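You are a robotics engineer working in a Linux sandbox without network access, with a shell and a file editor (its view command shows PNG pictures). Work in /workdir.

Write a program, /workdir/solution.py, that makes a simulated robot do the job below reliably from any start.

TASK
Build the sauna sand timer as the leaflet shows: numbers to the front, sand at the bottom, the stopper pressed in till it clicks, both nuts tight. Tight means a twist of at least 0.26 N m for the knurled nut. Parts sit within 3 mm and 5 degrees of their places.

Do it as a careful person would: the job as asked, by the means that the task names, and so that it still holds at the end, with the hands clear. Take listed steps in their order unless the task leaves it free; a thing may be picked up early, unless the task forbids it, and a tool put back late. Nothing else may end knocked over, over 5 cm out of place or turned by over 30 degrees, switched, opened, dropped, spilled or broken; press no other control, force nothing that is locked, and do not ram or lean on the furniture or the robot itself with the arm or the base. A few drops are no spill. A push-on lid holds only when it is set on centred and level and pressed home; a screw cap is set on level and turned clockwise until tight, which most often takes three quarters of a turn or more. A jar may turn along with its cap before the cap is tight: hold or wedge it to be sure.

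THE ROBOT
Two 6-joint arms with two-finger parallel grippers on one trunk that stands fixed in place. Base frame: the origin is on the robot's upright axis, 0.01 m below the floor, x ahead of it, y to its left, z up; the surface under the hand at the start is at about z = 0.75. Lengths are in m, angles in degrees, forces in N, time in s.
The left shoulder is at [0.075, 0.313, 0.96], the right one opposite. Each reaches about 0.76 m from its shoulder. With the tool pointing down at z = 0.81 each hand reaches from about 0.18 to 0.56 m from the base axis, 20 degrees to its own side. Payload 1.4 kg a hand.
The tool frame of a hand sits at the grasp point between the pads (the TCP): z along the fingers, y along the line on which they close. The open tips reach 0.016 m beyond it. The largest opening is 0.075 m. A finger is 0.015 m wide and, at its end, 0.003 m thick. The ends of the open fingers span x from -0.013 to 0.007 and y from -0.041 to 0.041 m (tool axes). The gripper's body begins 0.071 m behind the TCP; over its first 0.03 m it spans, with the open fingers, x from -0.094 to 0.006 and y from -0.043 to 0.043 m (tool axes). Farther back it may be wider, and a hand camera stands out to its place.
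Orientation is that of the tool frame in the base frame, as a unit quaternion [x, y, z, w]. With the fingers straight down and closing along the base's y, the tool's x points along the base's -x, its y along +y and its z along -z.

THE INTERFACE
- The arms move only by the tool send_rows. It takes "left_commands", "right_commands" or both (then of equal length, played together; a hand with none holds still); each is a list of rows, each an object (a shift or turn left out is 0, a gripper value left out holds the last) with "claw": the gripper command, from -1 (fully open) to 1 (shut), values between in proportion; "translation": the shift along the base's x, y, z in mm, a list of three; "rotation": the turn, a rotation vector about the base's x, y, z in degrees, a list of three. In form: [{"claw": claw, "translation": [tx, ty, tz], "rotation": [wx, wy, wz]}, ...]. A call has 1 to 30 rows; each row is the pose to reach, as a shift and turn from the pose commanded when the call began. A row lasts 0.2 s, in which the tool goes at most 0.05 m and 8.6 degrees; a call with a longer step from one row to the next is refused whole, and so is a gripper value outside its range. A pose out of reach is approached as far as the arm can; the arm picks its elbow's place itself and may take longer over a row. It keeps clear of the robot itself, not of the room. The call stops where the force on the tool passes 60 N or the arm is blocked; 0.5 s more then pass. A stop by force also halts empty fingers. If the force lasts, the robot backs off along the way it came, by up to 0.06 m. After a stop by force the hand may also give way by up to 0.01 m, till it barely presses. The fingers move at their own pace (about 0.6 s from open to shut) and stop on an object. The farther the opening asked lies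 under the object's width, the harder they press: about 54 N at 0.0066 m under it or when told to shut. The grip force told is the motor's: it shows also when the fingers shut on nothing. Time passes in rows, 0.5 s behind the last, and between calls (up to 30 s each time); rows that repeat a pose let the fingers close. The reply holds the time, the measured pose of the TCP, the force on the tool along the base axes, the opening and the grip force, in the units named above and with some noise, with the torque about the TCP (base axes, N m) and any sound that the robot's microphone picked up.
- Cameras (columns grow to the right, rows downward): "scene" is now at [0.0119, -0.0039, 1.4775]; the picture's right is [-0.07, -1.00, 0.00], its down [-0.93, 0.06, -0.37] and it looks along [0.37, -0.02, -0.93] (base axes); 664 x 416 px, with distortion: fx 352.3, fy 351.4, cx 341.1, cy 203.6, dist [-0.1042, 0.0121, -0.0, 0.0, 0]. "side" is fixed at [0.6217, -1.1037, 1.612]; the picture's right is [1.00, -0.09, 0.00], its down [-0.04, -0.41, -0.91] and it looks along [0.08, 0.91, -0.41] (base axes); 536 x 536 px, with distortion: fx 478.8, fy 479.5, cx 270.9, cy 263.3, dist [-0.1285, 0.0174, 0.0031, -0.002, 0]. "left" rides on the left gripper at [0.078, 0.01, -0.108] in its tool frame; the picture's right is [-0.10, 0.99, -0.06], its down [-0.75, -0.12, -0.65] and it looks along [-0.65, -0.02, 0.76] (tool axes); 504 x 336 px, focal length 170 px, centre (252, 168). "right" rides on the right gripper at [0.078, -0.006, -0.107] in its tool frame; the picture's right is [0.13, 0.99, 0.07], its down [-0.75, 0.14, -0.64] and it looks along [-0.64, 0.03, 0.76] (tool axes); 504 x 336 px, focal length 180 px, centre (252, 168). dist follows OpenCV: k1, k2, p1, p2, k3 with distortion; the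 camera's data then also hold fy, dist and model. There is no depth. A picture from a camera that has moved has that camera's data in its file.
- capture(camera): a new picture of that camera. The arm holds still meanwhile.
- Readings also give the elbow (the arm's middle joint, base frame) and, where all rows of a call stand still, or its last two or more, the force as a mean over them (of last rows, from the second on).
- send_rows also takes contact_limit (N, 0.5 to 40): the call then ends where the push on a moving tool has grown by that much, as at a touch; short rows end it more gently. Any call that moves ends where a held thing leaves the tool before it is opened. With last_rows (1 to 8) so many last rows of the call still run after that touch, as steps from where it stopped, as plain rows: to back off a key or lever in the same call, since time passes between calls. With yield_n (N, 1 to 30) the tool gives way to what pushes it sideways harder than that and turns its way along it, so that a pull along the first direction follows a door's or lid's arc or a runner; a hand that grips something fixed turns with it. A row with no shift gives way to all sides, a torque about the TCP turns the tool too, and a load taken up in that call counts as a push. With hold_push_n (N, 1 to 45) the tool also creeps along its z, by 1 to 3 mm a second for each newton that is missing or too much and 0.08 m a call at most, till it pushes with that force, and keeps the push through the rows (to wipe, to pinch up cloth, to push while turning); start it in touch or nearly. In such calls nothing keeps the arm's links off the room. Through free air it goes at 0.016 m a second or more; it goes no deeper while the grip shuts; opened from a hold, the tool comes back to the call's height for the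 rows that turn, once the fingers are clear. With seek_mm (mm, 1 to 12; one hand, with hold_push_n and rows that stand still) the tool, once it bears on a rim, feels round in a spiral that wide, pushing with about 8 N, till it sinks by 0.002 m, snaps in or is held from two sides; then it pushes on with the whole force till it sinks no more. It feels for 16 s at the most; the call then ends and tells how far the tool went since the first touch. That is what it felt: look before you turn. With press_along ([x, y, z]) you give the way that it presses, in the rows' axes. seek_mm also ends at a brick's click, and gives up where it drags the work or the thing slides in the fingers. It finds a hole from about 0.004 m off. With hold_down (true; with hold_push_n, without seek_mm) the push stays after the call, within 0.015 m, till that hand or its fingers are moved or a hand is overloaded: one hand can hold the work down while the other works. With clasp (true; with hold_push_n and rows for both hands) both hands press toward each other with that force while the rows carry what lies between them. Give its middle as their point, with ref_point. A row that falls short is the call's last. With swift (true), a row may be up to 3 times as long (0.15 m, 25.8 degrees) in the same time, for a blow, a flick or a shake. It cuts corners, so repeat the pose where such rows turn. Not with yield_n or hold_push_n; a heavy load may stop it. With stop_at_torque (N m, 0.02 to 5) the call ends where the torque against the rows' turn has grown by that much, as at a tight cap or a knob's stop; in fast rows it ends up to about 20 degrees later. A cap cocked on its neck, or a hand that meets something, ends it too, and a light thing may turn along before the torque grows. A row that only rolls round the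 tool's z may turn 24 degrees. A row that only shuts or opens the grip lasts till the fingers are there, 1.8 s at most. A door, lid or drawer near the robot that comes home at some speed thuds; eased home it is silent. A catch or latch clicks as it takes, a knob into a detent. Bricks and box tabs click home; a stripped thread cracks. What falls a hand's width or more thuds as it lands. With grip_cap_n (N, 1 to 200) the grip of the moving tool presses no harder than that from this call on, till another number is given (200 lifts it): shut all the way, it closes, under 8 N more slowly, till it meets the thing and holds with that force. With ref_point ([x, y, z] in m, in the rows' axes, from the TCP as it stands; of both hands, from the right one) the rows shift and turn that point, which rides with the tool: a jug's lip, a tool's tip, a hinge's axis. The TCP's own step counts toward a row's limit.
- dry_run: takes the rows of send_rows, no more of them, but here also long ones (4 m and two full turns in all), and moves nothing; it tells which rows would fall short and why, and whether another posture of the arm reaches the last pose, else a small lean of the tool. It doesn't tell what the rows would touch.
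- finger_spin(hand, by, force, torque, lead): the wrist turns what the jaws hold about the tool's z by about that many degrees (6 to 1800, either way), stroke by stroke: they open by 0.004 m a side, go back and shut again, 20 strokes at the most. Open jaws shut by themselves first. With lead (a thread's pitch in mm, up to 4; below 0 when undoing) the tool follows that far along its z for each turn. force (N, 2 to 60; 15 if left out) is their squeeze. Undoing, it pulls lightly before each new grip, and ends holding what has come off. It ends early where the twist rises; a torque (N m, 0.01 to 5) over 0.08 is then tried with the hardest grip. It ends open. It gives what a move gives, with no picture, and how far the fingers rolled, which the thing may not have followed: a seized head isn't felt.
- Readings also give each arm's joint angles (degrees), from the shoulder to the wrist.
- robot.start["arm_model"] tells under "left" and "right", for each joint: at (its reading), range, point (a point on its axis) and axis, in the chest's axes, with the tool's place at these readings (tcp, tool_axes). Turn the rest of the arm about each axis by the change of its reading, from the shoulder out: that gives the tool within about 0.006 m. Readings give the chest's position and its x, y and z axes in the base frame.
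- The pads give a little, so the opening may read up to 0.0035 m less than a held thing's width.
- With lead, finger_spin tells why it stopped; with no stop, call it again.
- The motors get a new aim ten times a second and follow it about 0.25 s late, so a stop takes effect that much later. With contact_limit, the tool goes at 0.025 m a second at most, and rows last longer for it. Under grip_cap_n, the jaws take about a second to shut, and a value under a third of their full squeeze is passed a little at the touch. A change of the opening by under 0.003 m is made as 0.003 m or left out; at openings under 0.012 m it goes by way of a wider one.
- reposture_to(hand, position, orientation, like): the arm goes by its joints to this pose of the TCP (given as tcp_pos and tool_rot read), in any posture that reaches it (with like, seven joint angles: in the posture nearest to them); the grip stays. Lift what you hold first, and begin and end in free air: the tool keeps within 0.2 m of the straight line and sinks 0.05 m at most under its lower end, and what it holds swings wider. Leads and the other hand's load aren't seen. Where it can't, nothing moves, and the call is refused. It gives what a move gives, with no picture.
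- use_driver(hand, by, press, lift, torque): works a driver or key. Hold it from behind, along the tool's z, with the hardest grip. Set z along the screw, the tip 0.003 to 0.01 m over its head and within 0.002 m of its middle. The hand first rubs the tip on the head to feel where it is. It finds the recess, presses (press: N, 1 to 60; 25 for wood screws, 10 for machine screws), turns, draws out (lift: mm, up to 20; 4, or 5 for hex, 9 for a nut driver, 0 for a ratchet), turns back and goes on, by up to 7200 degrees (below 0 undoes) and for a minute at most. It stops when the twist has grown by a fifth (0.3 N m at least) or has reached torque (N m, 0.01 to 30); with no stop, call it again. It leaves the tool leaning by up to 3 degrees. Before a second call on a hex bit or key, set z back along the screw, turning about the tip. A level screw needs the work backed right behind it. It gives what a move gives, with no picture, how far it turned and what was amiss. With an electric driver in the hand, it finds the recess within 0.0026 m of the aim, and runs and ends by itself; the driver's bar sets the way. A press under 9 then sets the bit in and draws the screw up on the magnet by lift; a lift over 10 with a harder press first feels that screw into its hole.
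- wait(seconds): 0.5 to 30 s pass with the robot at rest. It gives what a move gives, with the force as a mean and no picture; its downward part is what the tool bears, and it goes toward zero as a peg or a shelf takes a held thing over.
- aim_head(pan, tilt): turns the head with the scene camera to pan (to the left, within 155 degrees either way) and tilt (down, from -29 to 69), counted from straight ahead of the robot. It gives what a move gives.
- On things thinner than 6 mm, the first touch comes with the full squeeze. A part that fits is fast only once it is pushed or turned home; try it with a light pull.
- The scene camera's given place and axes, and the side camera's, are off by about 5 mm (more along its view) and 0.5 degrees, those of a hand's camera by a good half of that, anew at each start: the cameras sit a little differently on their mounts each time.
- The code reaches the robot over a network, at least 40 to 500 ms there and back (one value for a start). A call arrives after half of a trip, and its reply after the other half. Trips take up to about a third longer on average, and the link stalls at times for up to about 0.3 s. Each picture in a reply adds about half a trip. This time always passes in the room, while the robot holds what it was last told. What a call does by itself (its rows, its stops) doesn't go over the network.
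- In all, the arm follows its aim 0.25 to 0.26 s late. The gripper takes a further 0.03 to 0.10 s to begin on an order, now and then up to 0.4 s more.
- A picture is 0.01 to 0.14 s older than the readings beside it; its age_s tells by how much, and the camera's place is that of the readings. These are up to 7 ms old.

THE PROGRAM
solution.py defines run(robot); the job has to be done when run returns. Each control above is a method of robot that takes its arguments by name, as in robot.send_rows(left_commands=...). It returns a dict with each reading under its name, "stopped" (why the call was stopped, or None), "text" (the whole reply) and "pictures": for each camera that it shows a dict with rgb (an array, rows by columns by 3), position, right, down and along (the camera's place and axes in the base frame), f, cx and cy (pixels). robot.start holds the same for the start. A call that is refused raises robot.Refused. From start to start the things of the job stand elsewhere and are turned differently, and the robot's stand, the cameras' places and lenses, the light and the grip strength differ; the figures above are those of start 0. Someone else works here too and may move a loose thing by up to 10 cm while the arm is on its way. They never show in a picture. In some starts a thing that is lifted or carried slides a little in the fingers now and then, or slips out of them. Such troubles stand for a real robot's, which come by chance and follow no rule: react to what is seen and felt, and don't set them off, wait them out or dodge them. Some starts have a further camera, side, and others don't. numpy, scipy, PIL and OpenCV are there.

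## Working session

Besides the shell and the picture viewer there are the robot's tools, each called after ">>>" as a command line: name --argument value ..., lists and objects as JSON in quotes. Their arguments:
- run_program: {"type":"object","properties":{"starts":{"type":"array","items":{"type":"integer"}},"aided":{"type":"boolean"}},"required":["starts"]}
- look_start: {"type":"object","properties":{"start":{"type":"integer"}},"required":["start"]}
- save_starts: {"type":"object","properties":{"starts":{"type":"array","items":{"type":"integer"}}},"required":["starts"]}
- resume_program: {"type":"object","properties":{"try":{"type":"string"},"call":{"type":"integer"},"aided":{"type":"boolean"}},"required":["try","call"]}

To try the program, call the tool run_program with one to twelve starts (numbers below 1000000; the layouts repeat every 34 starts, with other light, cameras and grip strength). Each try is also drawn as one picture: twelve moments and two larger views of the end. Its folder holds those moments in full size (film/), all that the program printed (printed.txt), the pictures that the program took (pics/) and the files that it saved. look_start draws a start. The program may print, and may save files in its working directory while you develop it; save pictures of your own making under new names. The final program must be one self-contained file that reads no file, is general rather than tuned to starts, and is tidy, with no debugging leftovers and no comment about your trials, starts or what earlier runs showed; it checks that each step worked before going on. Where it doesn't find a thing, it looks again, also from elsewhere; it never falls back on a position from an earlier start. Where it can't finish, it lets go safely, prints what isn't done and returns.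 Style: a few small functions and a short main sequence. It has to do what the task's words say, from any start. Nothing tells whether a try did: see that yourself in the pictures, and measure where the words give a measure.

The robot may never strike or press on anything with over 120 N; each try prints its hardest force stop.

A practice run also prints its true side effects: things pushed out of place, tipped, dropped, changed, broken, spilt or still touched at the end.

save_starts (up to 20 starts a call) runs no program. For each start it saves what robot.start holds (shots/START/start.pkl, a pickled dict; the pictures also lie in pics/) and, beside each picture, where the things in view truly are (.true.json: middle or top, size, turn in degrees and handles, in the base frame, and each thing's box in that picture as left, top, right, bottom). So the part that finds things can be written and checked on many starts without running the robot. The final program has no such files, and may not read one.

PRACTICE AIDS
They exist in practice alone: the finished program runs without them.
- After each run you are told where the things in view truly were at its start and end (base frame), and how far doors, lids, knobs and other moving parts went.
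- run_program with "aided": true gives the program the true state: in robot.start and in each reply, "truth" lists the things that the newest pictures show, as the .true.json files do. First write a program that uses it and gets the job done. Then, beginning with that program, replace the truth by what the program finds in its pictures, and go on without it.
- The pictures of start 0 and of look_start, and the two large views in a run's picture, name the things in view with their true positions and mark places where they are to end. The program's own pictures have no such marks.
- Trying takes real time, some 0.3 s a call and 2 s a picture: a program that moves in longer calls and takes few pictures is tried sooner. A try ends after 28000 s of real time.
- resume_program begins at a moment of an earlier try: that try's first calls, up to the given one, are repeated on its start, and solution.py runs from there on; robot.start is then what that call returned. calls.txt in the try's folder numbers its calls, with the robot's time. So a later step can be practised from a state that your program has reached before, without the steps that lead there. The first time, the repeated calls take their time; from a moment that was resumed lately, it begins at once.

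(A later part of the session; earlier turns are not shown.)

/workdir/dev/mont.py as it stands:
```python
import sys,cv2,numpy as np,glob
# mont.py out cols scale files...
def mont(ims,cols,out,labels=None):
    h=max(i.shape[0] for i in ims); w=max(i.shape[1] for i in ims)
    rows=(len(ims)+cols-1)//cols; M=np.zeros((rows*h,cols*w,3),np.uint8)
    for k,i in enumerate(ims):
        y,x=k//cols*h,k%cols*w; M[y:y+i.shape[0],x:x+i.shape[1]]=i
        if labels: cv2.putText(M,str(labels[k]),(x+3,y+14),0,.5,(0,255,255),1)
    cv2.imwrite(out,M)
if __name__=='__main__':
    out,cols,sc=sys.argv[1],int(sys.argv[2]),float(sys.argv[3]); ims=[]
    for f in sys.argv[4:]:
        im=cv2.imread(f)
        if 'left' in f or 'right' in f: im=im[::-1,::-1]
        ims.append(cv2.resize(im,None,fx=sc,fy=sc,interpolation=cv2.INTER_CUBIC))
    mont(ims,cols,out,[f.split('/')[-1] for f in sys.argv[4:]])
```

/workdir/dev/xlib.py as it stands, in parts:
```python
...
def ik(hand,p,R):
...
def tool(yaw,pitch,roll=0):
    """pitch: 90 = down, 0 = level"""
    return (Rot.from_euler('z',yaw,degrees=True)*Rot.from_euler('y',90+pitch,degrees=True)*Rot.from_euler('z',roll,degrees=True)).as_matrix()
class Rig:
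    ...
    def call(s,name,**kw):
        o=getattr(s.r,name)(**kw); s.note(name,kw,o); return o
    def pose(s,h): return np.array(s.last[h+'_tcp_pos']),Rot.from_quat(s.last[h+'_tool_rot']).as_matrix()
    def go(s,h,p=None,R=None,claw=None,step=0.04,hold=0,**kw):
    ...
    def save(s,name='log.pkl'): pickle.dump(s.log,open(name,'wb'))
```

View /workdir/pics/a.png

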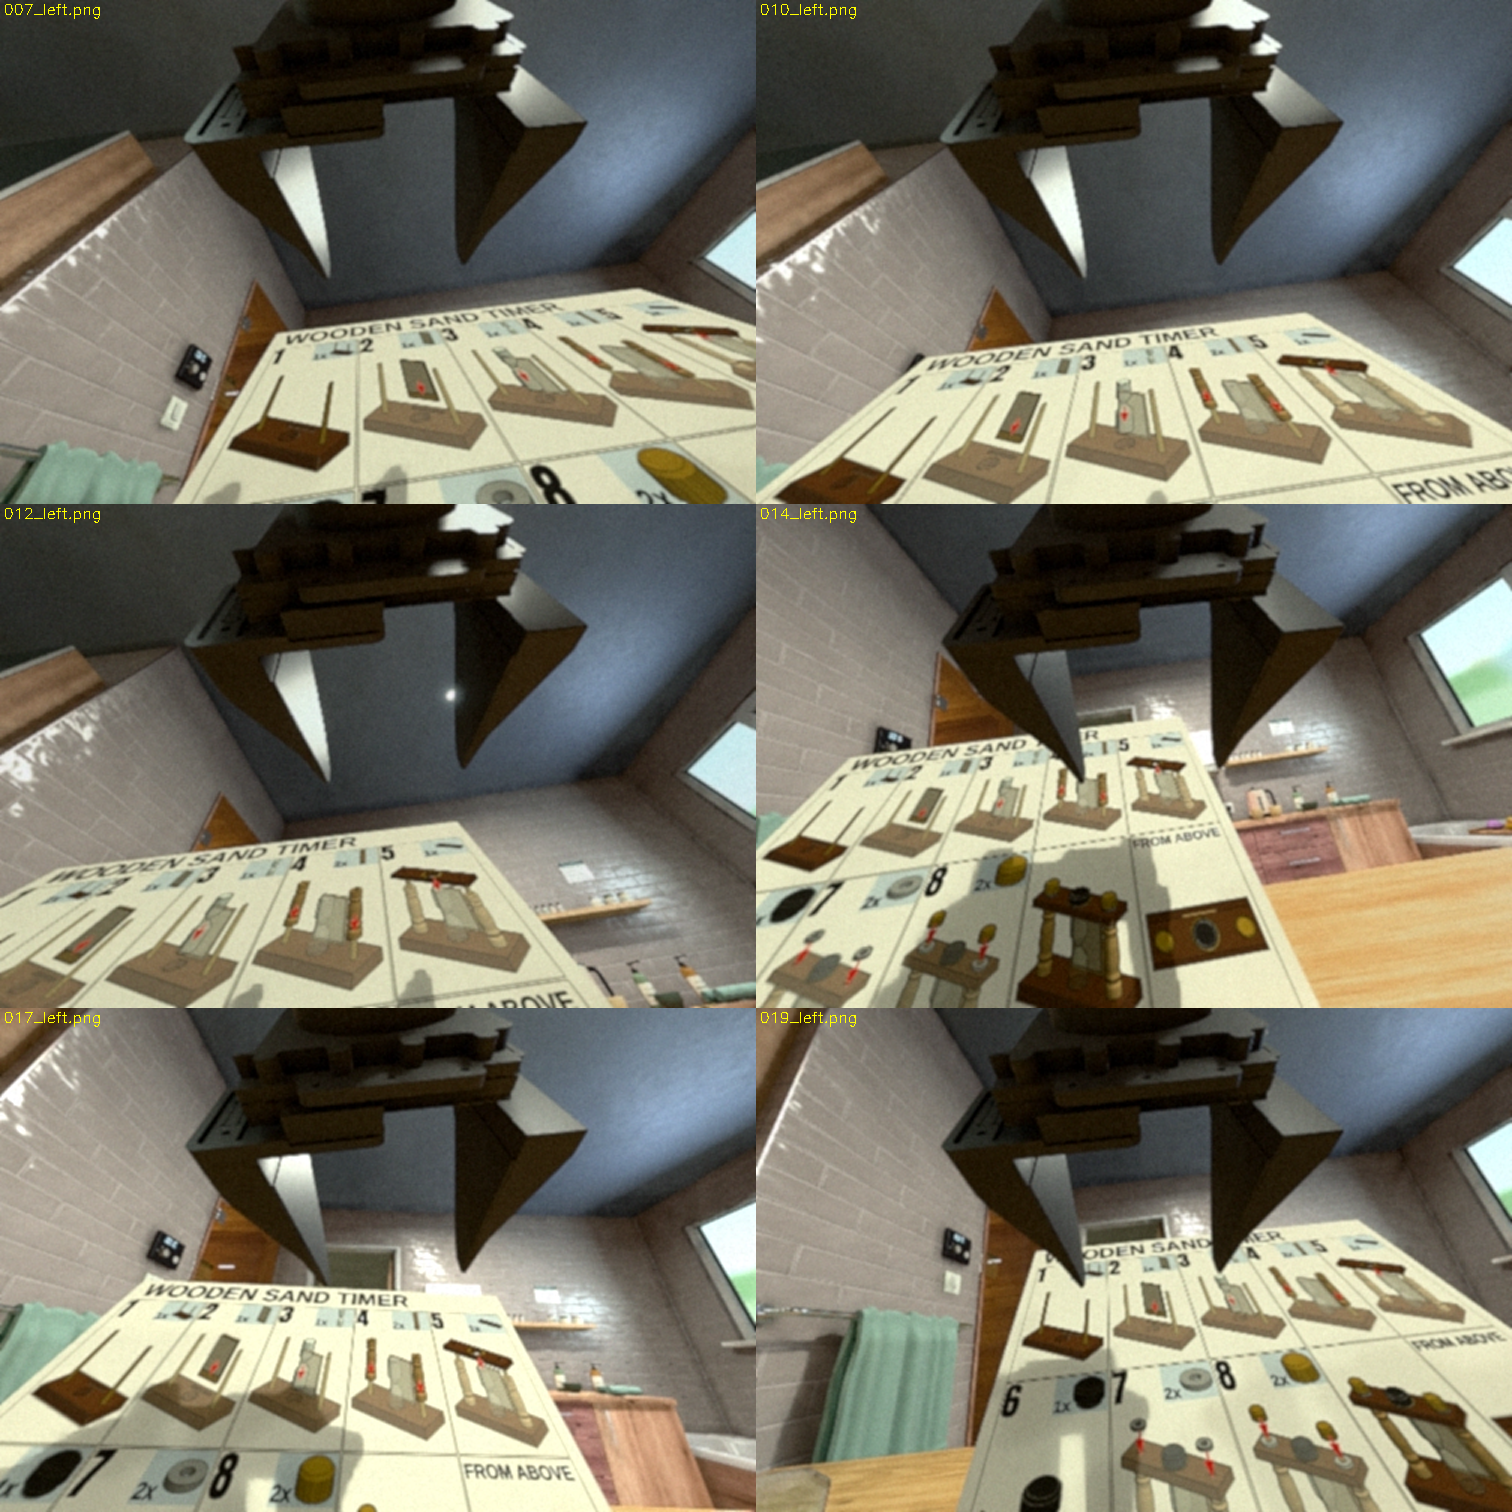

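View /workdir/pics/b.png

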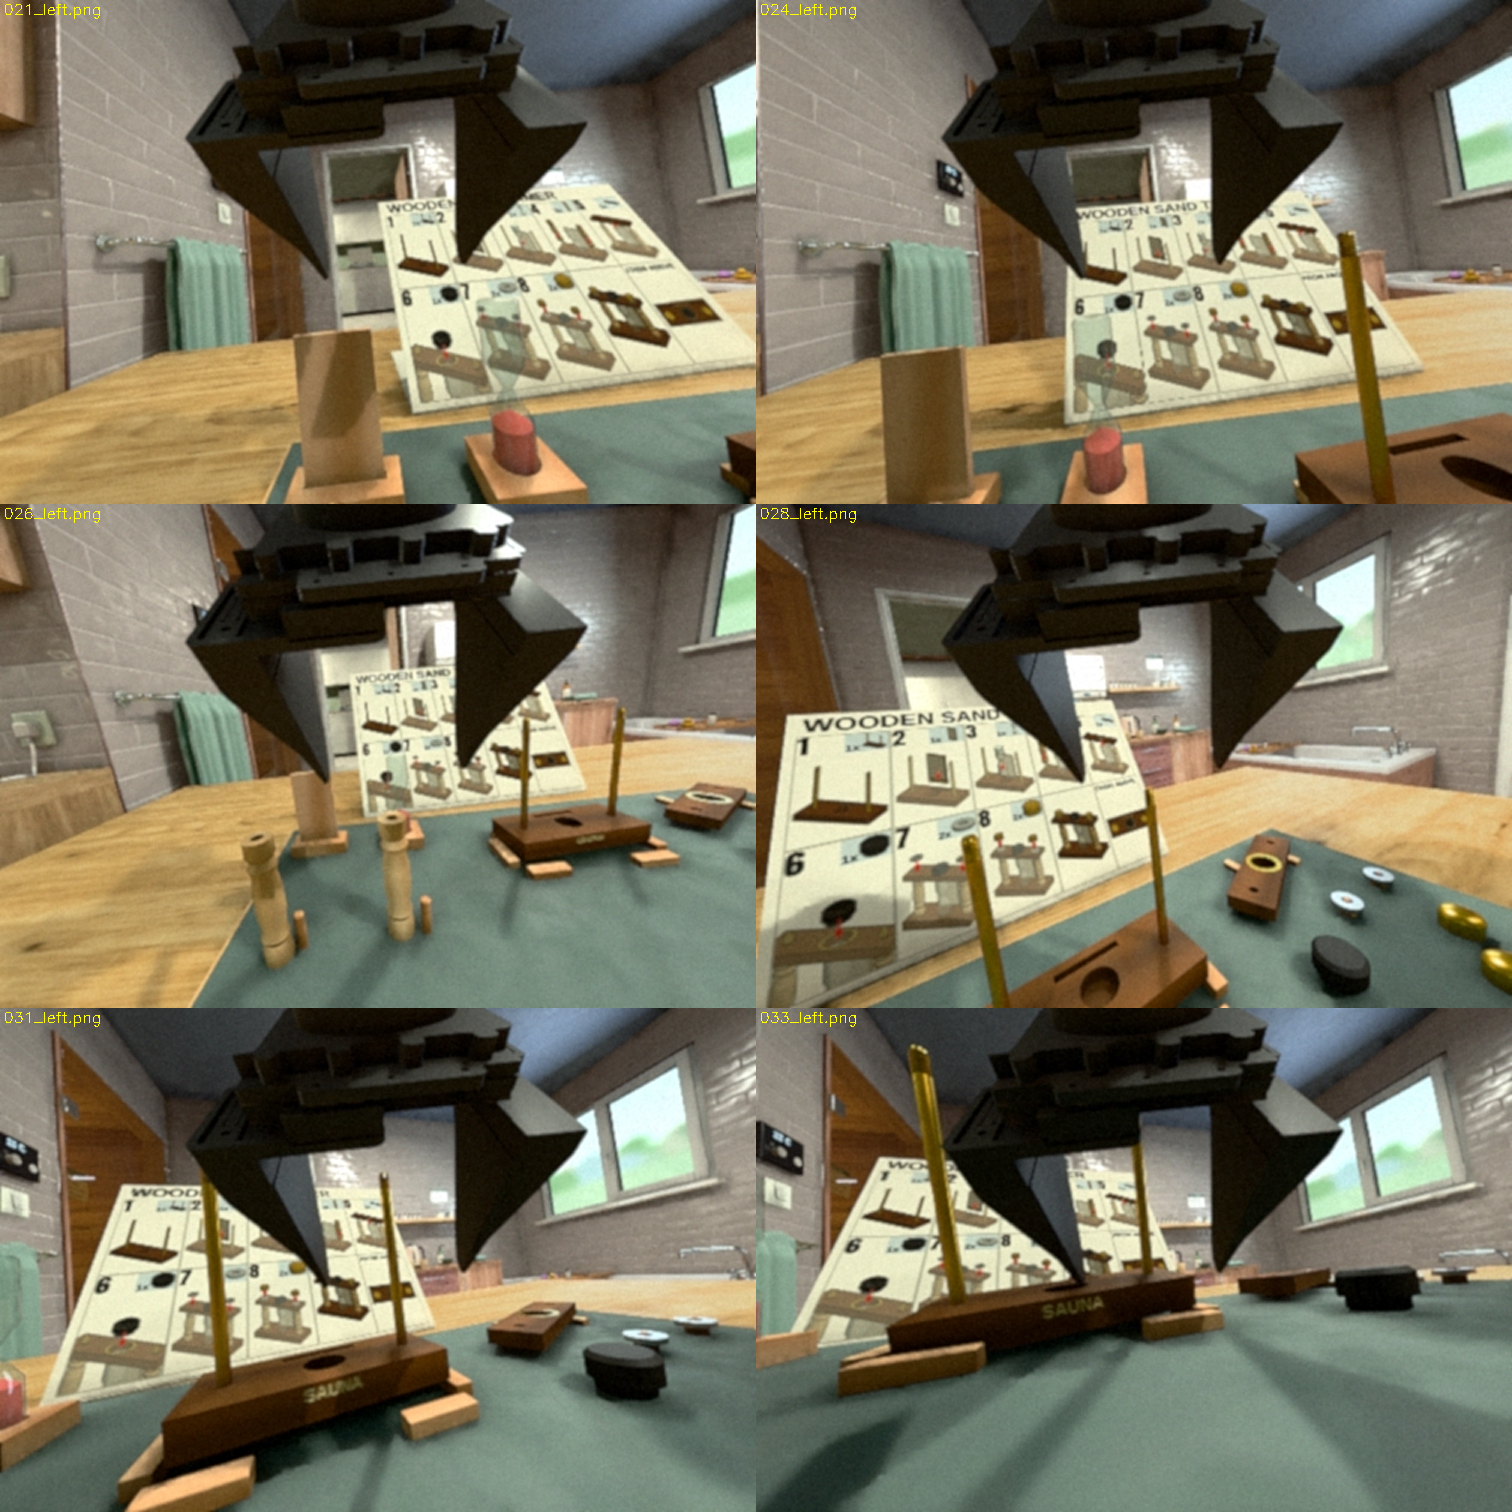

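View /workdir/pics/c.png

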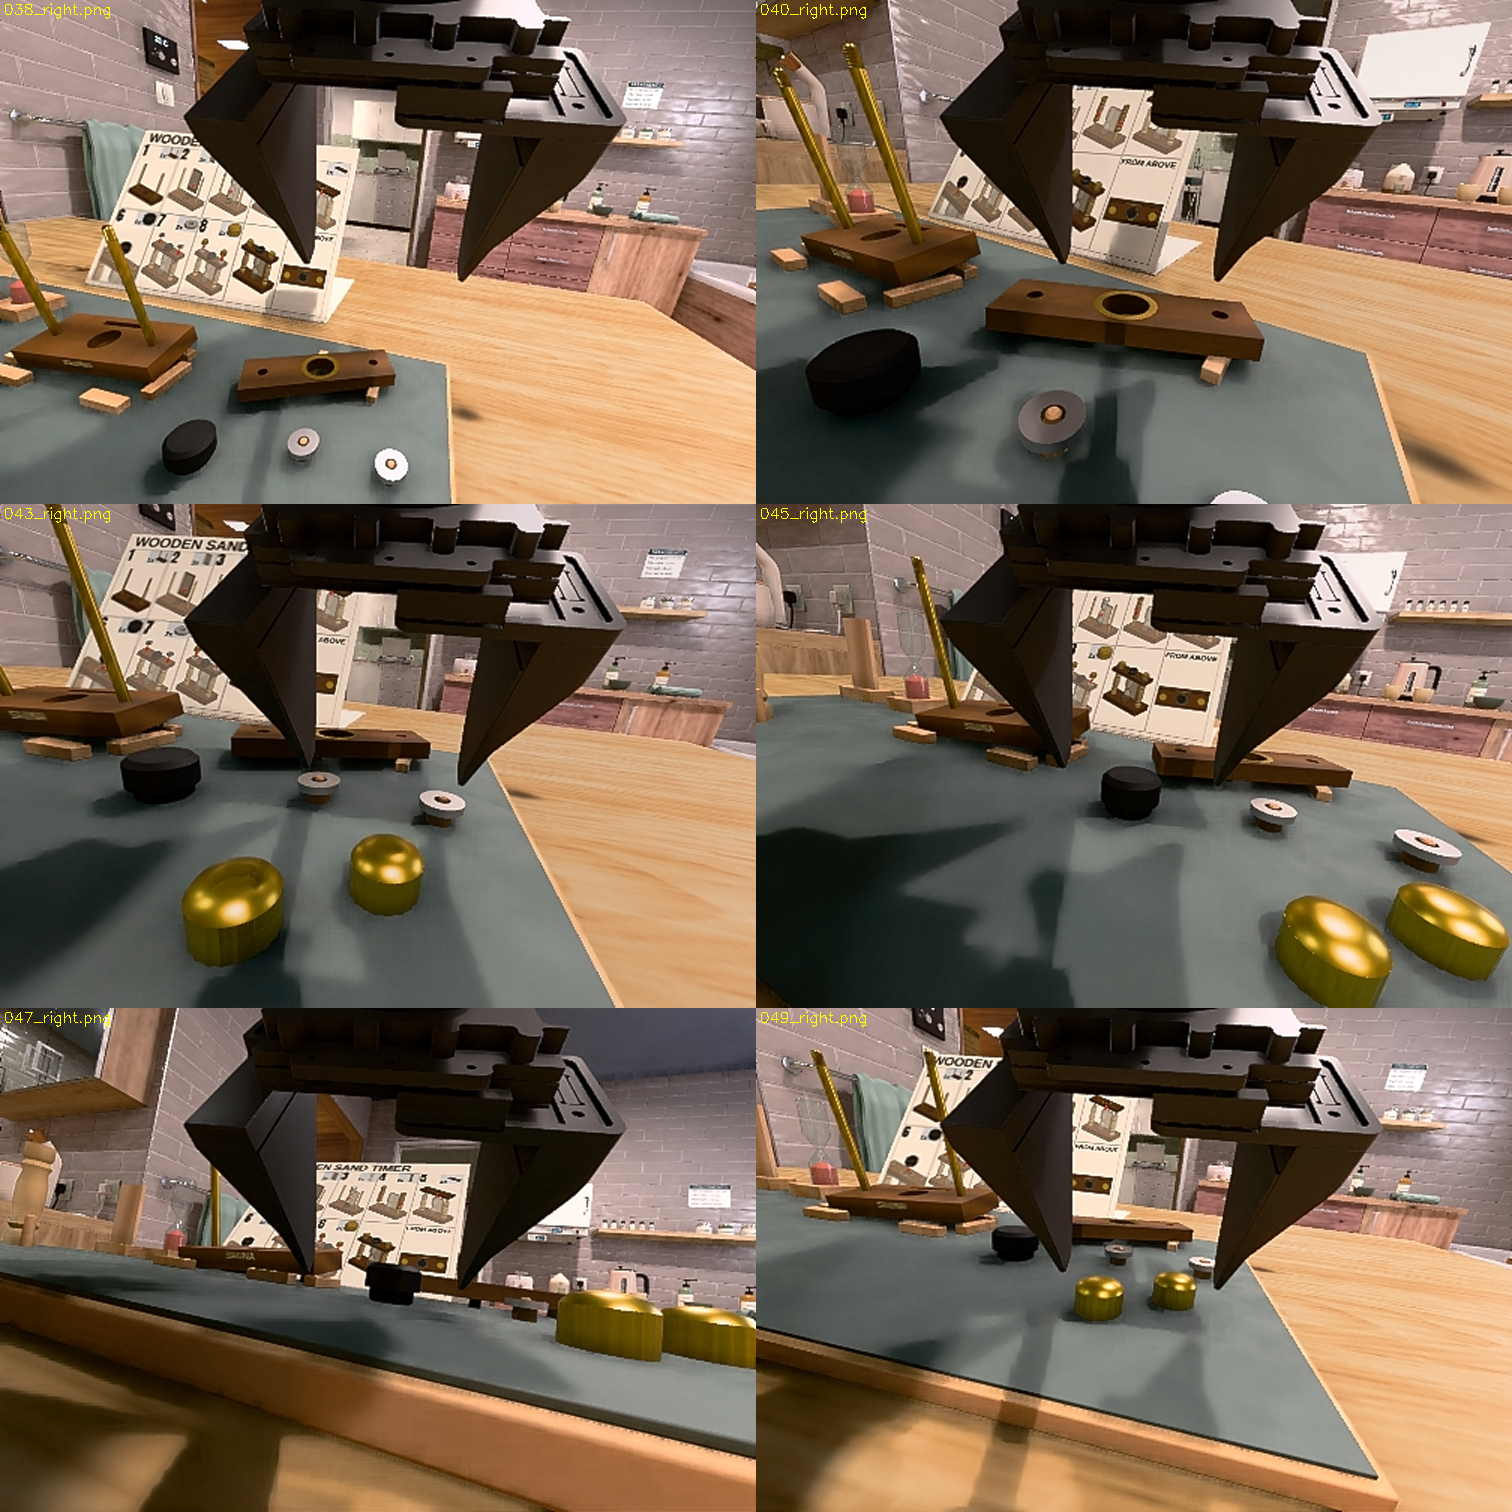

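```bash
cd /workdir; cat > dev/u.py <<'E'
import json,pickle,glob,os,numpy as np,cv2,sys
sys.path.insert(0,'/workdir/dev')
from mont import mont
np.set_printoptions(precision=4,suppress=True,linewidth=170)
def truth(i):
    T={}
    for f in glob.glob(f'/workdir/shots/{i}/pics/*.true.json'):
        for t in json.load(open(f))['things']: T[(t['name'],tuple(t['centre']))]=t
    return [T[k] for k in sorted(T)]
def start(i): return pickle.load(open(f'/workdir/shots/{i}/start.pkl','rb'))
def proj(c,P):
    R=np.array([c['right'],c['down'],c['along']]); q=(np.asarray(P)-c['position'])@R.T
    x,y=q[...,0]/q[...,2],q[...,1]/q[...,2]
    if c.get('dist') is not None:
        k1,k2,p1,p2,k3=c['dist']; r=x*x+y*y; g=1+k1*r+k2*r*r+k3*r**3
        x,y=x*g+2*p1*x*y+p2*(r+2*x*x),y*g+p1*(r+2*y*y)+2*p2*x*y
    return np.stack([c['f']*x+c['cx'],c.get('fy',c['f'])*y+c['cy']],-1)
E
python3 - <<'E'
import sys; sys.path.insert(0,'dev')
from u import *
ims=[];L=[]
for i in range(36):
    c=start(i)['pictures']['scene']; t=[t for t in truth(i) if t['name']=='minute scale'][0]
    u,v=proj(c,np.array(t['centre'])+[-.05,-.05,-.01]); s=3.0*330/c['f']*0.8
    M=np.array([[s,0,125-s*u],[0,s,115-s*v]])
    ims.append(cv2.warpAffine(c['rgb'][...,::-1],M,(250,230),flags=cv2.INTER_CUBIC)); L.append(f"{i} {t['yaw']}")
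mont(ims,6,'pics/a.png',L)
E
```

```text
(no output)
```

View /workdir/pics/a.png

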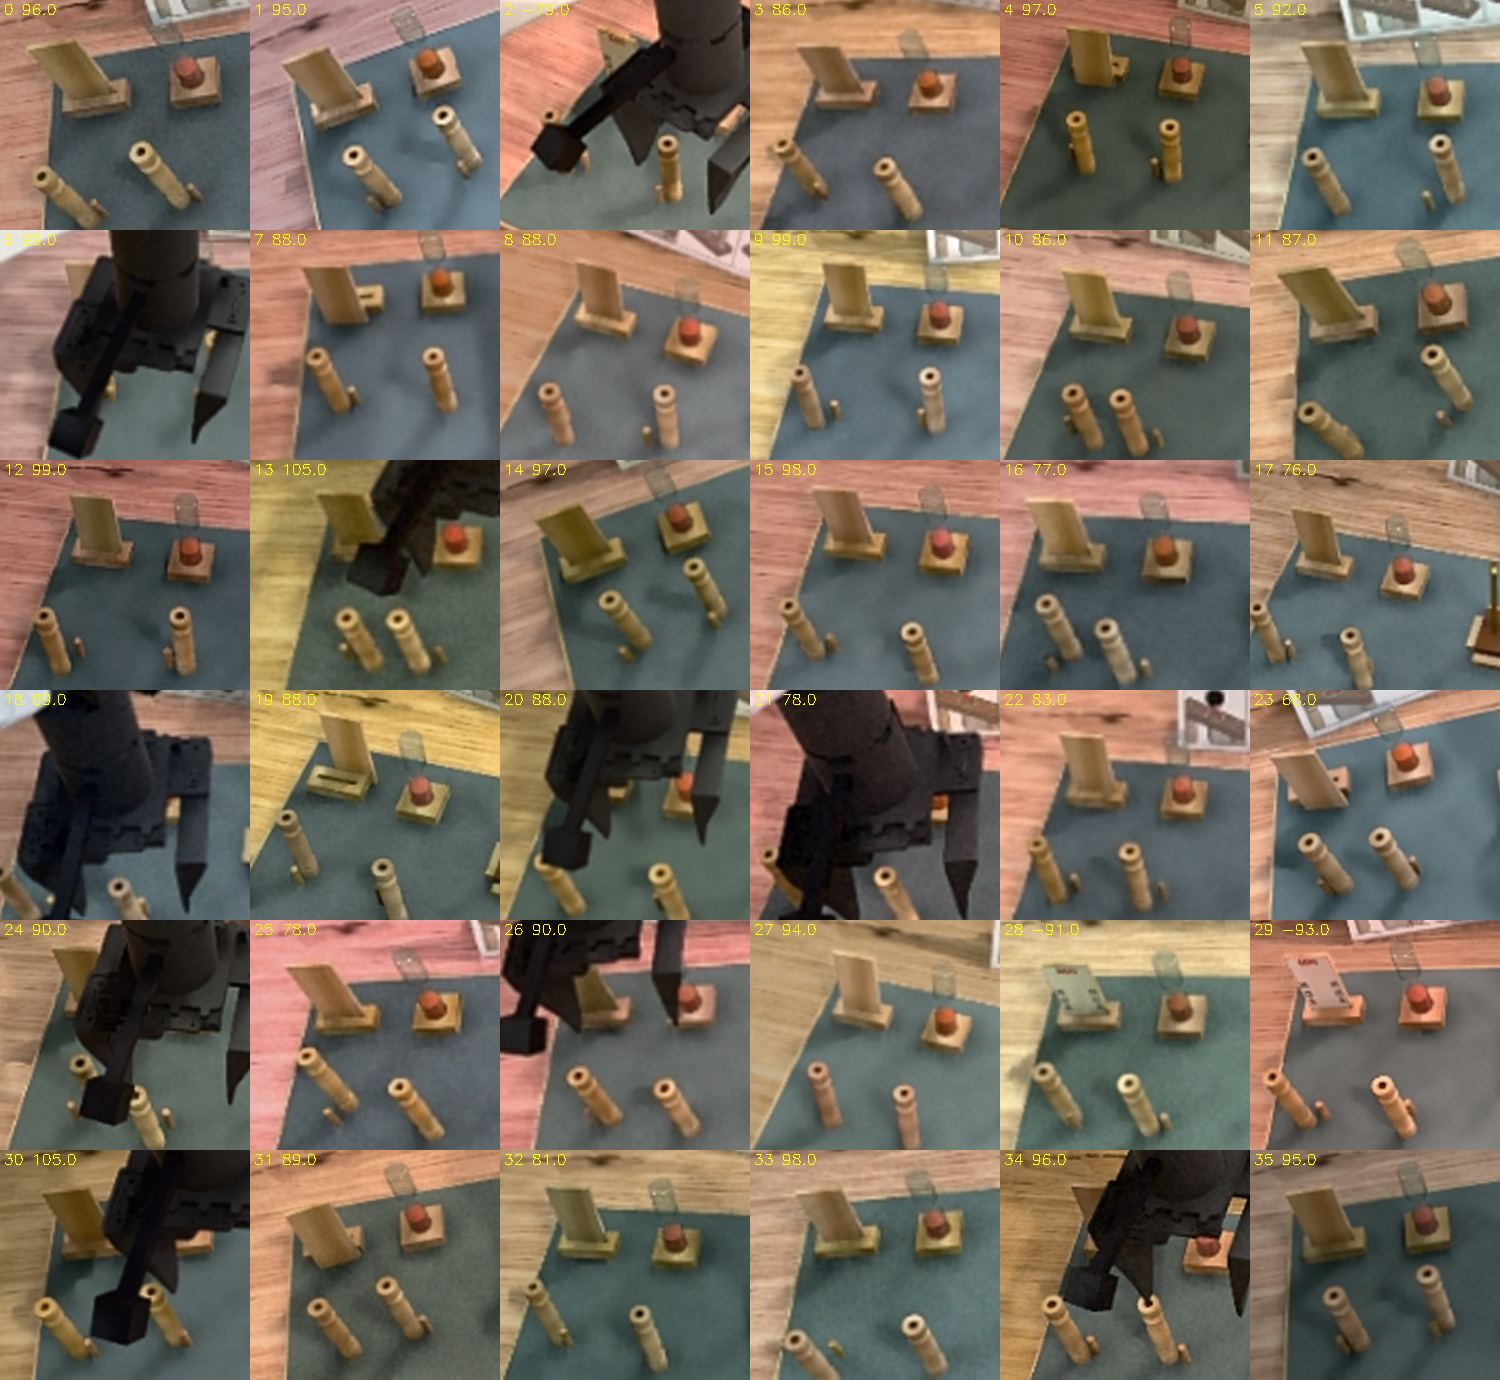

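```bash
cd /workdir; cat >> dev/xlib.py <<'E'
def fk(hand,q):
    s=1 if hand=='left' else -1
    q=np.radians(q); E=lambda a,t:Rot.from_euler(a,t).as_matrix()
    R=E('z',-s*q[0]); p=np.array([.06,.3*s,.96])+R@[.02,0,0]
    R=R@E('y',q[1]); p=p+R@[0,0,.264]
    R=R@E('y',q[2]-np.pi/2); p=p+R@[.245,0,.06]
    R=R@E('y',q[3]); p=p+R@[.074,0,0]
    R=R@E('z',s*(q[4]-np.pi/2))@E('x',-s*q[5])@E('y',np.pi/2)
    return p+R@[.044,0,.1663],R
E
cat > dev/x2.py <<'E'
def run(robot):
    g=Rig(robot); t0=time.time()
    np.set_printoptions(precision=2,suppress=True,linewidth=160)
    try:
      for h,P,yaw in(('left',[.42,.2,1.0],-20),('right',[.5,-.3,.95],20)):
        R=tool(yaw,50); g.go(h,P,R,hold=2)
        q0=ik(h,np.array(P),R)
        def show(tag,dq):
            o=g.last; print(tag,f"{o['clock']:.1f}",f'{dq:.2f}',ik(h,*g.pose(h))-q0,np.delete(o[h+'_joint angles'],2)-q0,(g.pose(h)[0]-P)*1000,o[h+'_ft_force'],o[h+'_ft_torque'])
        show('arr',0)
        for k in range(3): g.call('wait',seconds=2); show('wait',0)
        def rows(qs):
            p0,R0=g.cmd[h]; rr=[]
            for q in qs:
                p,R=fk(h,q); rr.append(dict(translation=list((p-p0)*1000),rotation=list(np.degrees(Rot.from_matrix(R@R0.T).as_rotvec()))))
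            g.cmd[h]=(p,R); g.call('send_rows',**{h+'_commands':rr})
        for dq in list(np.arange(1,7)*.25)+list(1.5-np.arange(1,13)*.25)+list(-1.5+np.arange(1,9)*.25):
            rows([q0+dq]); show('step',dq)
        for k in range(2):
            rows([q0+2]*2); show('big',2)
            rows([q0]*2); show('back',0)
            rows([q0+(-1)**i*1.5*(1-i/19) for i in range(20)]); show('dith',0)
            rows([q0-2]*2); show('big',-2)
            rows([q0]*2); show('back',0)
            rows([q0+(-1)**i*1.5*(1-i/19) for i in range(20)]); show('dith',0)
        print(time.time()-t0)
    finally: g.save()
E
cat dev/xlib.py dev/x2.py > solution.py
```

```text
(no output)
```

>>> run_program --starts '[34]' --aided true

```text
start 34: the program crashed; ended at 32 s after 33 calls; force stops 0; side effects: none; picture: runs/005_start34/film.png
truly, at the start (base frame, m): minute scale middle [0.516, 0.399, 0.817], turned 96.0 degrees; sand glass middle [0.527, 0.29, 0.822], turned -26.0 degrees; spindle middle [0.371, 0.391, 0.812], turned -75.0 degrees; spindle middle [0.39, 0.297, 0.812], turned -106.0 degrees; timer crossbar middle [0.554, -0.121, 0.777], turned -58.0 degrees; timer washer middle [0.48, -0.145, 0.772], turned -99.0 degrees; timer washer middle [0.487, -0.215, 0.772], turned 70.0 degrees; rubber stopper middle [0.446, -0.071, 0.773], turned -52.0 degrees; knurled nut middle [0.393, -0.165, 0.771], turned 88.0 degrees; knurled nut middle [0.426, -0.201, 0.771], turned -58.0 degrees; sand timer kit board middle [0.457, 0.093, 0.771], turned -84.0 degrees; timer base middle [0.489, 0.096, 0.835], turned -84.0 degrees; timer leaflet middle [0.747, 0.159, 0.882], turned -82.0 degrees
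truly, at the end (base frame, m): minute scale middle [0.516, 0.399, 0.817], turned 96.0 degrees; sand glass middle [0.527, 0.29, 0.822], turned -26.0 degrees; spindle middle [0.371, 0.391, 0.812], turned -75.0 degrees; spindle middle [0.39, 0.297, 0.812], turned -106.0 degrees; timer crossbar middle [0.554, -0.121, 0.777], turned -58.0 degrees; timer washer middle [0.48, -0.145, 0.772], turned -99.0 degrees; timer washer middle [0.487, -0.215, 0.772], turned 70.0 degrees; rubber stopper middle [0.446, -0.071, 0.773], turned -52.0 degrees; knurled nut middle [0.393, -0.165, 0.771], turned 88.0 degrees; knurled nut middle [0.426, -0.201, 0.771], turned -58.0 degrees; timer base middle [0.489, 0.096, 0.835], turned -84.0 degrees; sand timer kit board middle [0.457, 0.093, 0.771], turned -84.0 degrees; timer leaflet middle [0.747, 0.159, 0.882], turned -82.0 degrees
 -0.02]
step 23.9 -1.50 [-1.32 -0.78 -1.08 -1.08 -1.35 -1.26] [-1.24 -0.73 -1.2  -1.   -1.23 -1.23] [ 8.7  3.8 14.5] [-1.7, 0.5, -1.0] [0.0, 0.02, 0.05]
step 24.6 -1.25 [-1.24 -0.97 -1.11 -1.22 -1.32 -1.31] [-1.24 -0.93 -1.1  -1.2  -1.23 -1.23] [ 9.   3.3 16.2] [1.7, -0.2, 0.8] [-0.03, 0.03, 0.04]
step 25.4 -1.00 [-1.02 -1.   -0.99 -1.32 -1.17 -1.15] [-1.04 -0.93 -1.1  -1.2  -1.13 -1.23] [ 8.6  2.2 15.8] [1.2, 0.8, 0.2] [-0.02, -0.01, 0.01]
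step 26.2 -0.75 [-0.85 -0.9  -1.11 -0.93 -0.87 -0.82] [-0.84 -0.93 -1.1  -0.9  -0.83 -0.83] [ 7.6  1.9 15. ] [0.8, -0.1, 1.3] [0.01, -0.02, -0.03]
step 26.9 -0.50 [-0.77 -0.93 -0.73 -1.01 -0.86 -0.86] [-0.74 -0.93 -0.8  -0.9  -0.83 -0.83] [ 6.4  1.7 12.9] [0.5, 1.0, 0.9] [0.01, 0.0, -0.03]
step 27.7 -0.25 [-0.35 -0.61 -0.79 -0.57 -0.22 -0.44] [-0.34 -0.63 -0.7  -0.6  -0.23 -0.43] [ 5.   0.8 10.2] [1.2, 0.3, 0.1] [0.01, -0.01, -0.06]
step 28.4 0.00 [-0.31 -0.62 -0.2  -0.52 -0.26 -0.47] [-0.24 -0.63 -0.2  -0.5  -0.13 -0.43] [2.6 1.  6.3] [-0.6, 0.7, -0.1] [-0.02, -0.01, 0.01]
step 29.4 0.25 [ 0.01 -0.06 -0.02  0.29  0.08  0.13] [-0.04 -0.03  0.    0.3   0.07  0.07] [-1.   0.3 -0.1] [0.5, -0.4, 0.6] [-0.02, 0.05, 0.01]
step 30.2 0.50 [0.13 0.04 0.12 0.3  0.1  0.13] [0.16 0.07 0.1  0.4  0.07 0.07] [-1.7 -0.2 -1.7] [-0.3, 0.7, 0.3] [0.03, 0.0, 0.0]
big 31.1 2.00 [1.7  1.48 1.51 1.73 1.6  1.71] [1.66 1.47 1.5  1.7  1.47 1.57] [-13.7  -4.1 -22. ] [0.3, -0.9, 0.4] [-0.03, -0.01, -0.03]
back 32.1 0.00 [0.35 1.05 0.33 0.65 0.36 0.67] [0.36 1.07 0.3  0.6  0.37 0.67] [-3.5 -0.9 -9.9] [0.1, -0.5, -0.6] [-0.02, -0.02, 0.07]
Traceback (most recent call last):
  File "solution.py", line 75, in run
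    rows([q0+(-1)**i*1.5*(1-i/19) for i in range(20)]); show('dith',0)
    ~~~~^^^^^^^^^^^^^^^^^^^^^^^^^^^^^^^^^^^^^^^^^^^^^^
  File "solution.py", line 69, in rows
    g.cmd[h]=(p,R); g.call('send_rows',**{h+'_commands':rr})
                    ~~~~~~^^^^^^^^^^^^^^^^^^^^^^^^^^^^^^^^^^
  File "solution.py", line 31, in call
    o=getattr(s.r,name)(**kw); s.note(name,kw,o); return o
Refused: row 2 steps farther than a row can; nothing moved
```

```bash
cd /workdir; cat runs/005*/printed.txt | sed -E 's/\] \[[^]]*\]/]/' | cut -c1-150
```

```text
arr 2.2 0.00 [ 0.28  0.38  0.01 -0.05  0.54  0.49] [ 0.2 -0.7 -2.4] [1.3, 0.0, 0.3] [0.01, -0.01, 0.03]
wait 4.7 0.00 [ 0.28  0.38  0.01 -0.05  0.54  0.49] [ 0.2 -0.7 -2.4] [1.2, 0.1, 0.6] [0.01, 0.04, 0.0]
wait 7.3 0.00 [ 0.28  0.38  0.01 -0.05  0.54  0.49] [ 0.2 -0.7 -2.4] [1.5, 0.3, 1.0] [-0.03, 0.0, 0.05]
wait 9.8 0.00 [ 0.28  0.38  0.01 -0.05  0.54  0.49] [ 0.2 -0.7 -2.4] [0.4, -0.1, 0.8] [-0.01, 0.04, -0.02]
step 10.6 0.25 [0.5  0.42 0.16 0.15 0.68 0.43] [-1.3 -1.3 -4. ] [-0.9, 0.0, -0.6] [0.01, -0.05, 0.03]
step 11.5 0.50 [0.61 0.53 0.41 0.14 0.55 0.36] [-2.5 -2.1 -6.3] [-1.3, 0.4, -0.7] [-0.01, 0.0, -0.02]
step 12.2 0.75 [0.67 0.42 0.56 0.22 0.72 0.47] [-3.4 -1.8 -6.7] [0.0, 1.0, 0.2] [0.0, -0.05, 0.0]
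step 13.0 1.00 [0.82 0.42 0.82 0.32 0.9  0.95] [-5.  -2.2 -8.6] [0.4, 0.1, 1.2] [-0.02, -0.02, 0.0]
step 13.8 1.25 [1.   0.64 1.17 0.59 1.02 0.99] [ -7.5  -2.4 -12.7] [-0.9, 1.1, 0.0] [-0.03, 0.02, -0.03]
step 14.5 1.50 [1.16 0.71 1.51 0.67 1.14 1.  ] [ -9.3  -2.6 -15.4] [0.6, -0.6, 1.3] [0.0, 0.0, 0.0]
step 15.4 1.25 [1.09 1.   1.23 1.27 1.09 1.09] [-10.2  -2.1 -16.5] [1.8, -0.7, 0.9] [0.03, 0.02, 0.02]
step 16.1 1.00 [1.1  1.02 1.2  1.27 1.1  1.1 ] [-10.1  -2.2 -16.5] [-0.7, 0.3, -0.5] [-0.01, 0.01, -0.01]
step 16.9 0.75 [0.94 0.96 1.25 1.17 0.9  1.  ] [ -9.8  -1.7 -16.2] [-0.3, -0.3, -0.7] [-0.01, 0.01, 0.0]
step 17.8 0.50 [0.84 0.97 1.05 1.11 0.72 0.83] [ -8.7  -1.8 -14.9] [-0.1, -0.6, -0.4] [0.02, 0.02, -0.03]
step 18.5 0.25 [0.59 0.95 0.55 0.79 0.57 0.74] [ -5.2  -1.5 -11. ] [-0.5, 0.2, 0.2] [-0.01, 0.03, 0.03]
step 19.3 0.00 [0.28 0.78 0.5  0.43 0.34 0.24] [-3.3 -0.2 -8.9] [0.1, -0.4, -0.6] [-0.02, -0.01, 0.02]
step 20.1 -0.25 [0.25 0.49 0.26 0.07 0.3  0.31] [-1.2 -0.7 -4.9] [0.4, 0.1, -1.2] [-0.01, -0.02, 0.04]
step 20.8 -0.50 [-0.18  0.16 -0.05 -0.11 -0.14 -0.35] [ 1.   0.8 -0.4] [1.2, -1.0, 0.8] [0.05, 0.05, -0.03]
step 21.6 -0.75 [-0.31  0.07 -0.2  -0.25 -0.28 -0.33] [2.1 1.  1.4] [-0.7, -0.3, -1.6] [0.02, 0.02, 0.0]
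step 22.4 -1.00 [-0.78 -0.23 -0.51 -0.33 -0.73 -0.88] [3.9 2.8 5.5] [-0.2, -0.8, -1.0] [0.03, -0.03, -0.02]
step 23.1 -1.25 [-1.07 -0.65 -0.56 -1.   -1.01 -0.86] [ 6.4  3.3 10. ] [0.4, 0.1, -0.6] [-0.02, -0.01, -0.02]
step 23.9 -1.50 [-1.32 -0.78 -1.08 -1.08 -1.35 -1.26] [ 8.7  3.8 14.5] [-1.7, 0.5, -1.0] [0.0, 0.02, 0.05]
step 24.6 -1.25 [-1.24 -0.97 -1.11 -1.22 -1.32 -1.31] [ 9.   3.3 16.2] [1.7, -0.2, 0.8] [-0.03, 0.03, 0.04]
step 25.4 -1.00 [-1.02 -1.   -0.99 -1.32 -1.17 -1.15] [ 8.6  2.2 15.8] [1.2, 0.8, 0.2] [-0.02, -0.01, 0.01]
step 26.2 -0.75 [-0.85 -0.9  -1.11 -0.93 -0.87 -0.82] [ 7.6  1.9 15. ] [0.8, -0.1, 1.3] [0.01, -0.02, -0.03]
step 26.9 -0.50 [-0.77 -0.93 -0.73 -1.01 -0.86 -0.86] [ 6.4  1.7 12.9] [0.5, 1.0, 0.9] [0.01, 0.0, -0.03]
step 27.7 -0.25 [-0.35 -0.61 -0.79 -0.57 -0.22 -0.44] [ 5.   0.8 10.2] [1.2, 0.3, 0.1] [0.01, -0.01, -0.06]
step 28.4 0.00 [-0.31 -0.62 -0.2  -0.52 -0.26 -0.47] [2.6 1.  6.3] [-0.6, 0.7, -0.1] [-0.02, -0.01, 0.01]
step 29.4 0.25 [ 0.01 -0.06 -0.02  0.29  0.08  0.13] [-1.   0.3 -0.1] [0.5, -0.4, 0.6] [-0.02, 0.05, 0.01]
step 30.2 0.50 [0.13 0.04 0.12 0.3  0.1  0.13] [-1.7 -0.2 -1.7] [-0.3, 0.7, 0.3] [0.03, 0.0, 0.0]
big 31.1 2.00 [1.7  1.48 1.51 1.73 1.6  1.71] [-13.7  -4.1 -22. ] [0.3, -0.9, 0.4] [-0.03, -0.01, -0.03]
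back 32.1 0.00 [0.35 1.05 0.33 0.65 0.36 0.67] [-3.5 -0.9 -9.9] [0.1, -0.5, -0.6] [-0.02, -0.02, 0.07]
Traceback (most recent call last):
  File "solution.py", line 75, in run
    rows([q0+(-1)**i*1.5*(1-i/19) for i in range(20)]); show('dith',0)
    ~~~~^^^^^^^^^^^^^^^^^^^^^^^^^^^^^^^^^^^^^^^^^^^^^^
  File "solution.py", line 69, in rows
    g.cmd[h]=(p,R); g.call('send_rows',**{h+'_commands':rr})
                    ~~~~~~^^^^^^^^^^^^^^^^^^^^^^^^^^^^^^^^^^
  File "solution.py", line 31, in call
    o=getattr(s.r,name)(**kw); s.note(name,kw,o); return o
Refused: row 2 steps farther than a row can; nothing moved
```

```bash
cd /workdir; cat > dev/x2.py <<'E'
def run(robot):
    g=Rig(robot); t0=time.time(); F=open('out.txt','w')
    np.set_printoptions(precision=2,suppress=True,linewidth=160)
    try:
      for h,P,yaw in(('left',[.42,.2,1.0],-20),):
        P=np.array(P);R=tool(yaw,50); g.go(h,P,R,hold=2)
        q0=ik(h,np.array(P),R)
        def show(tag,dq):
            o=g.last; print(tag,f'{dq:.1f}',ik(h,*g.pose(h))-ik(h,*g.cmd[h]),(g.pose(h)[0]-P)*1000,file=F)
        show('arr',0)
        def rows(qs):
            p0,R0=g.cmd[h]; rr=[]
            for q in qs:
                p,R=fk(h,q); rr.append(dict(translation=list((p-p0)*1000),rotation=list(np.degrees(Rot.from_matrix(R@R0.T).as_rotvec()))))
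            g.cmd[h]=(p,R); g.call('send_rows',**{h+'_commands':rr})
        for k in range(3): g.go(h,P); show('same',0)
        g.go(h,P,hold=10); show('same10',0)
        for ax in range(3):
            for d in (1,2,3,4,5,6,5,4,3,2,1,0,-1,-2):
                g.go(h,P+np.eye(3)[ax]*d/1000); show('xyz'[ax],d)
        W=np.array([.8,1.4,-.9,1,.8,.8])
        for k in range(2):
          for sg in(1,-1):
            rows([q0+1.5*sg]*2); show('big',1.5*sg)
            rows([q0]*2); show('back',0)
            rows([q0+(-1)**i*W*(1-i/11) for i in range(12)] if k==0 else [q0+(-1)**(i//2)*W*(1-i//2/7) for i in range(16)]); show('dith',0)
        print(time.time()-t0)
    finally: g.save(); F.close()
E
cat dev/xlib.py dev/x2.py > solution.py
```

```text
(no output)
```

>>> run_program --starts '[34]' --aided true

```text
start 34: the program ran to its end; ended at 61 s after 59 calls; force stops 0; side effects: none; picture: runs/006_start34/film.png
truly, at the start (base frame, m): minute scale middle [0.516, 0.399, 0.817], turned 96.0 degrees; sand glass middle [0.527, 0.29, 0.822], turned -26.0 degrees; spindle middle [0.371, 0.391, 0.812], turned -75.0 degrees; spindle middle [0.39, 0.297, 0.812], turned -106.0 degrees; timer crossbar middle [0.554, -0.121, 0.777], turned -58.0 degrees; timer washer middle [0.48, -0.145, 0.772], turned -99.0 degrees; timer washer middle [0.487, -0.215, 0.772], turned 70.0 degrees; rubber stopper middle [0.446, -0.071, 0.773], turned -52.0 degrees; knurled nut middle [0.393, -0.165, 0.771], turned 88.0 degrees; knurled nut middle [0.426, -0.201, 0.771], turned -58.0 degrees; sand timer kit board middle [0.457, 0.093, 0.771], turned -84.0 degrees; timer base middle [0.489, 0.096, 0.835], turned -84.0 degrees; timer leaflet middle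 [0.747, 0.159, 0.882], turned -82.0 degrees
truly, at the end (base frame, m): minute scale middle [0.516, 0.399, 0.817], turned 96.0 degrees; sand glass middle [0.527, 0.29, 0.822], turned -26.0 degrees; spindle middle [0.371, 0.391, 0.812], turned -75.0 degrees; spindle middle [0.39, 0.297, 0.812], turned -106.0 degrees; timer crossbar middle [0.554, -0.121, 0.777], turned -58.0 degrees; timer washer middle [0.48, -0.145, 0.772], turned -99.0 degrees; timer washer middle [0.487, -0.215, 0.772], turned 70.0 degrees; rubber stopper middle [0.446, -0.071, 0.773], turned -52.0 degrees; knurled nut middle [0.393, -0.165, 0.771], turned 88.0 degrees; knurled nut middle [0.426, -0.201, 0.771], turned -58.0 degrees; timer base middle [0.489, 0.096, 0.835], turned -84.0 degrees; sand timer kit board middle [0.457, 0.093, 0.771], turned -84.0 degrees; timer leaflet middle [0.747, 0.159, 0.882], turned -82.0 degrees
42.9998242855072
```

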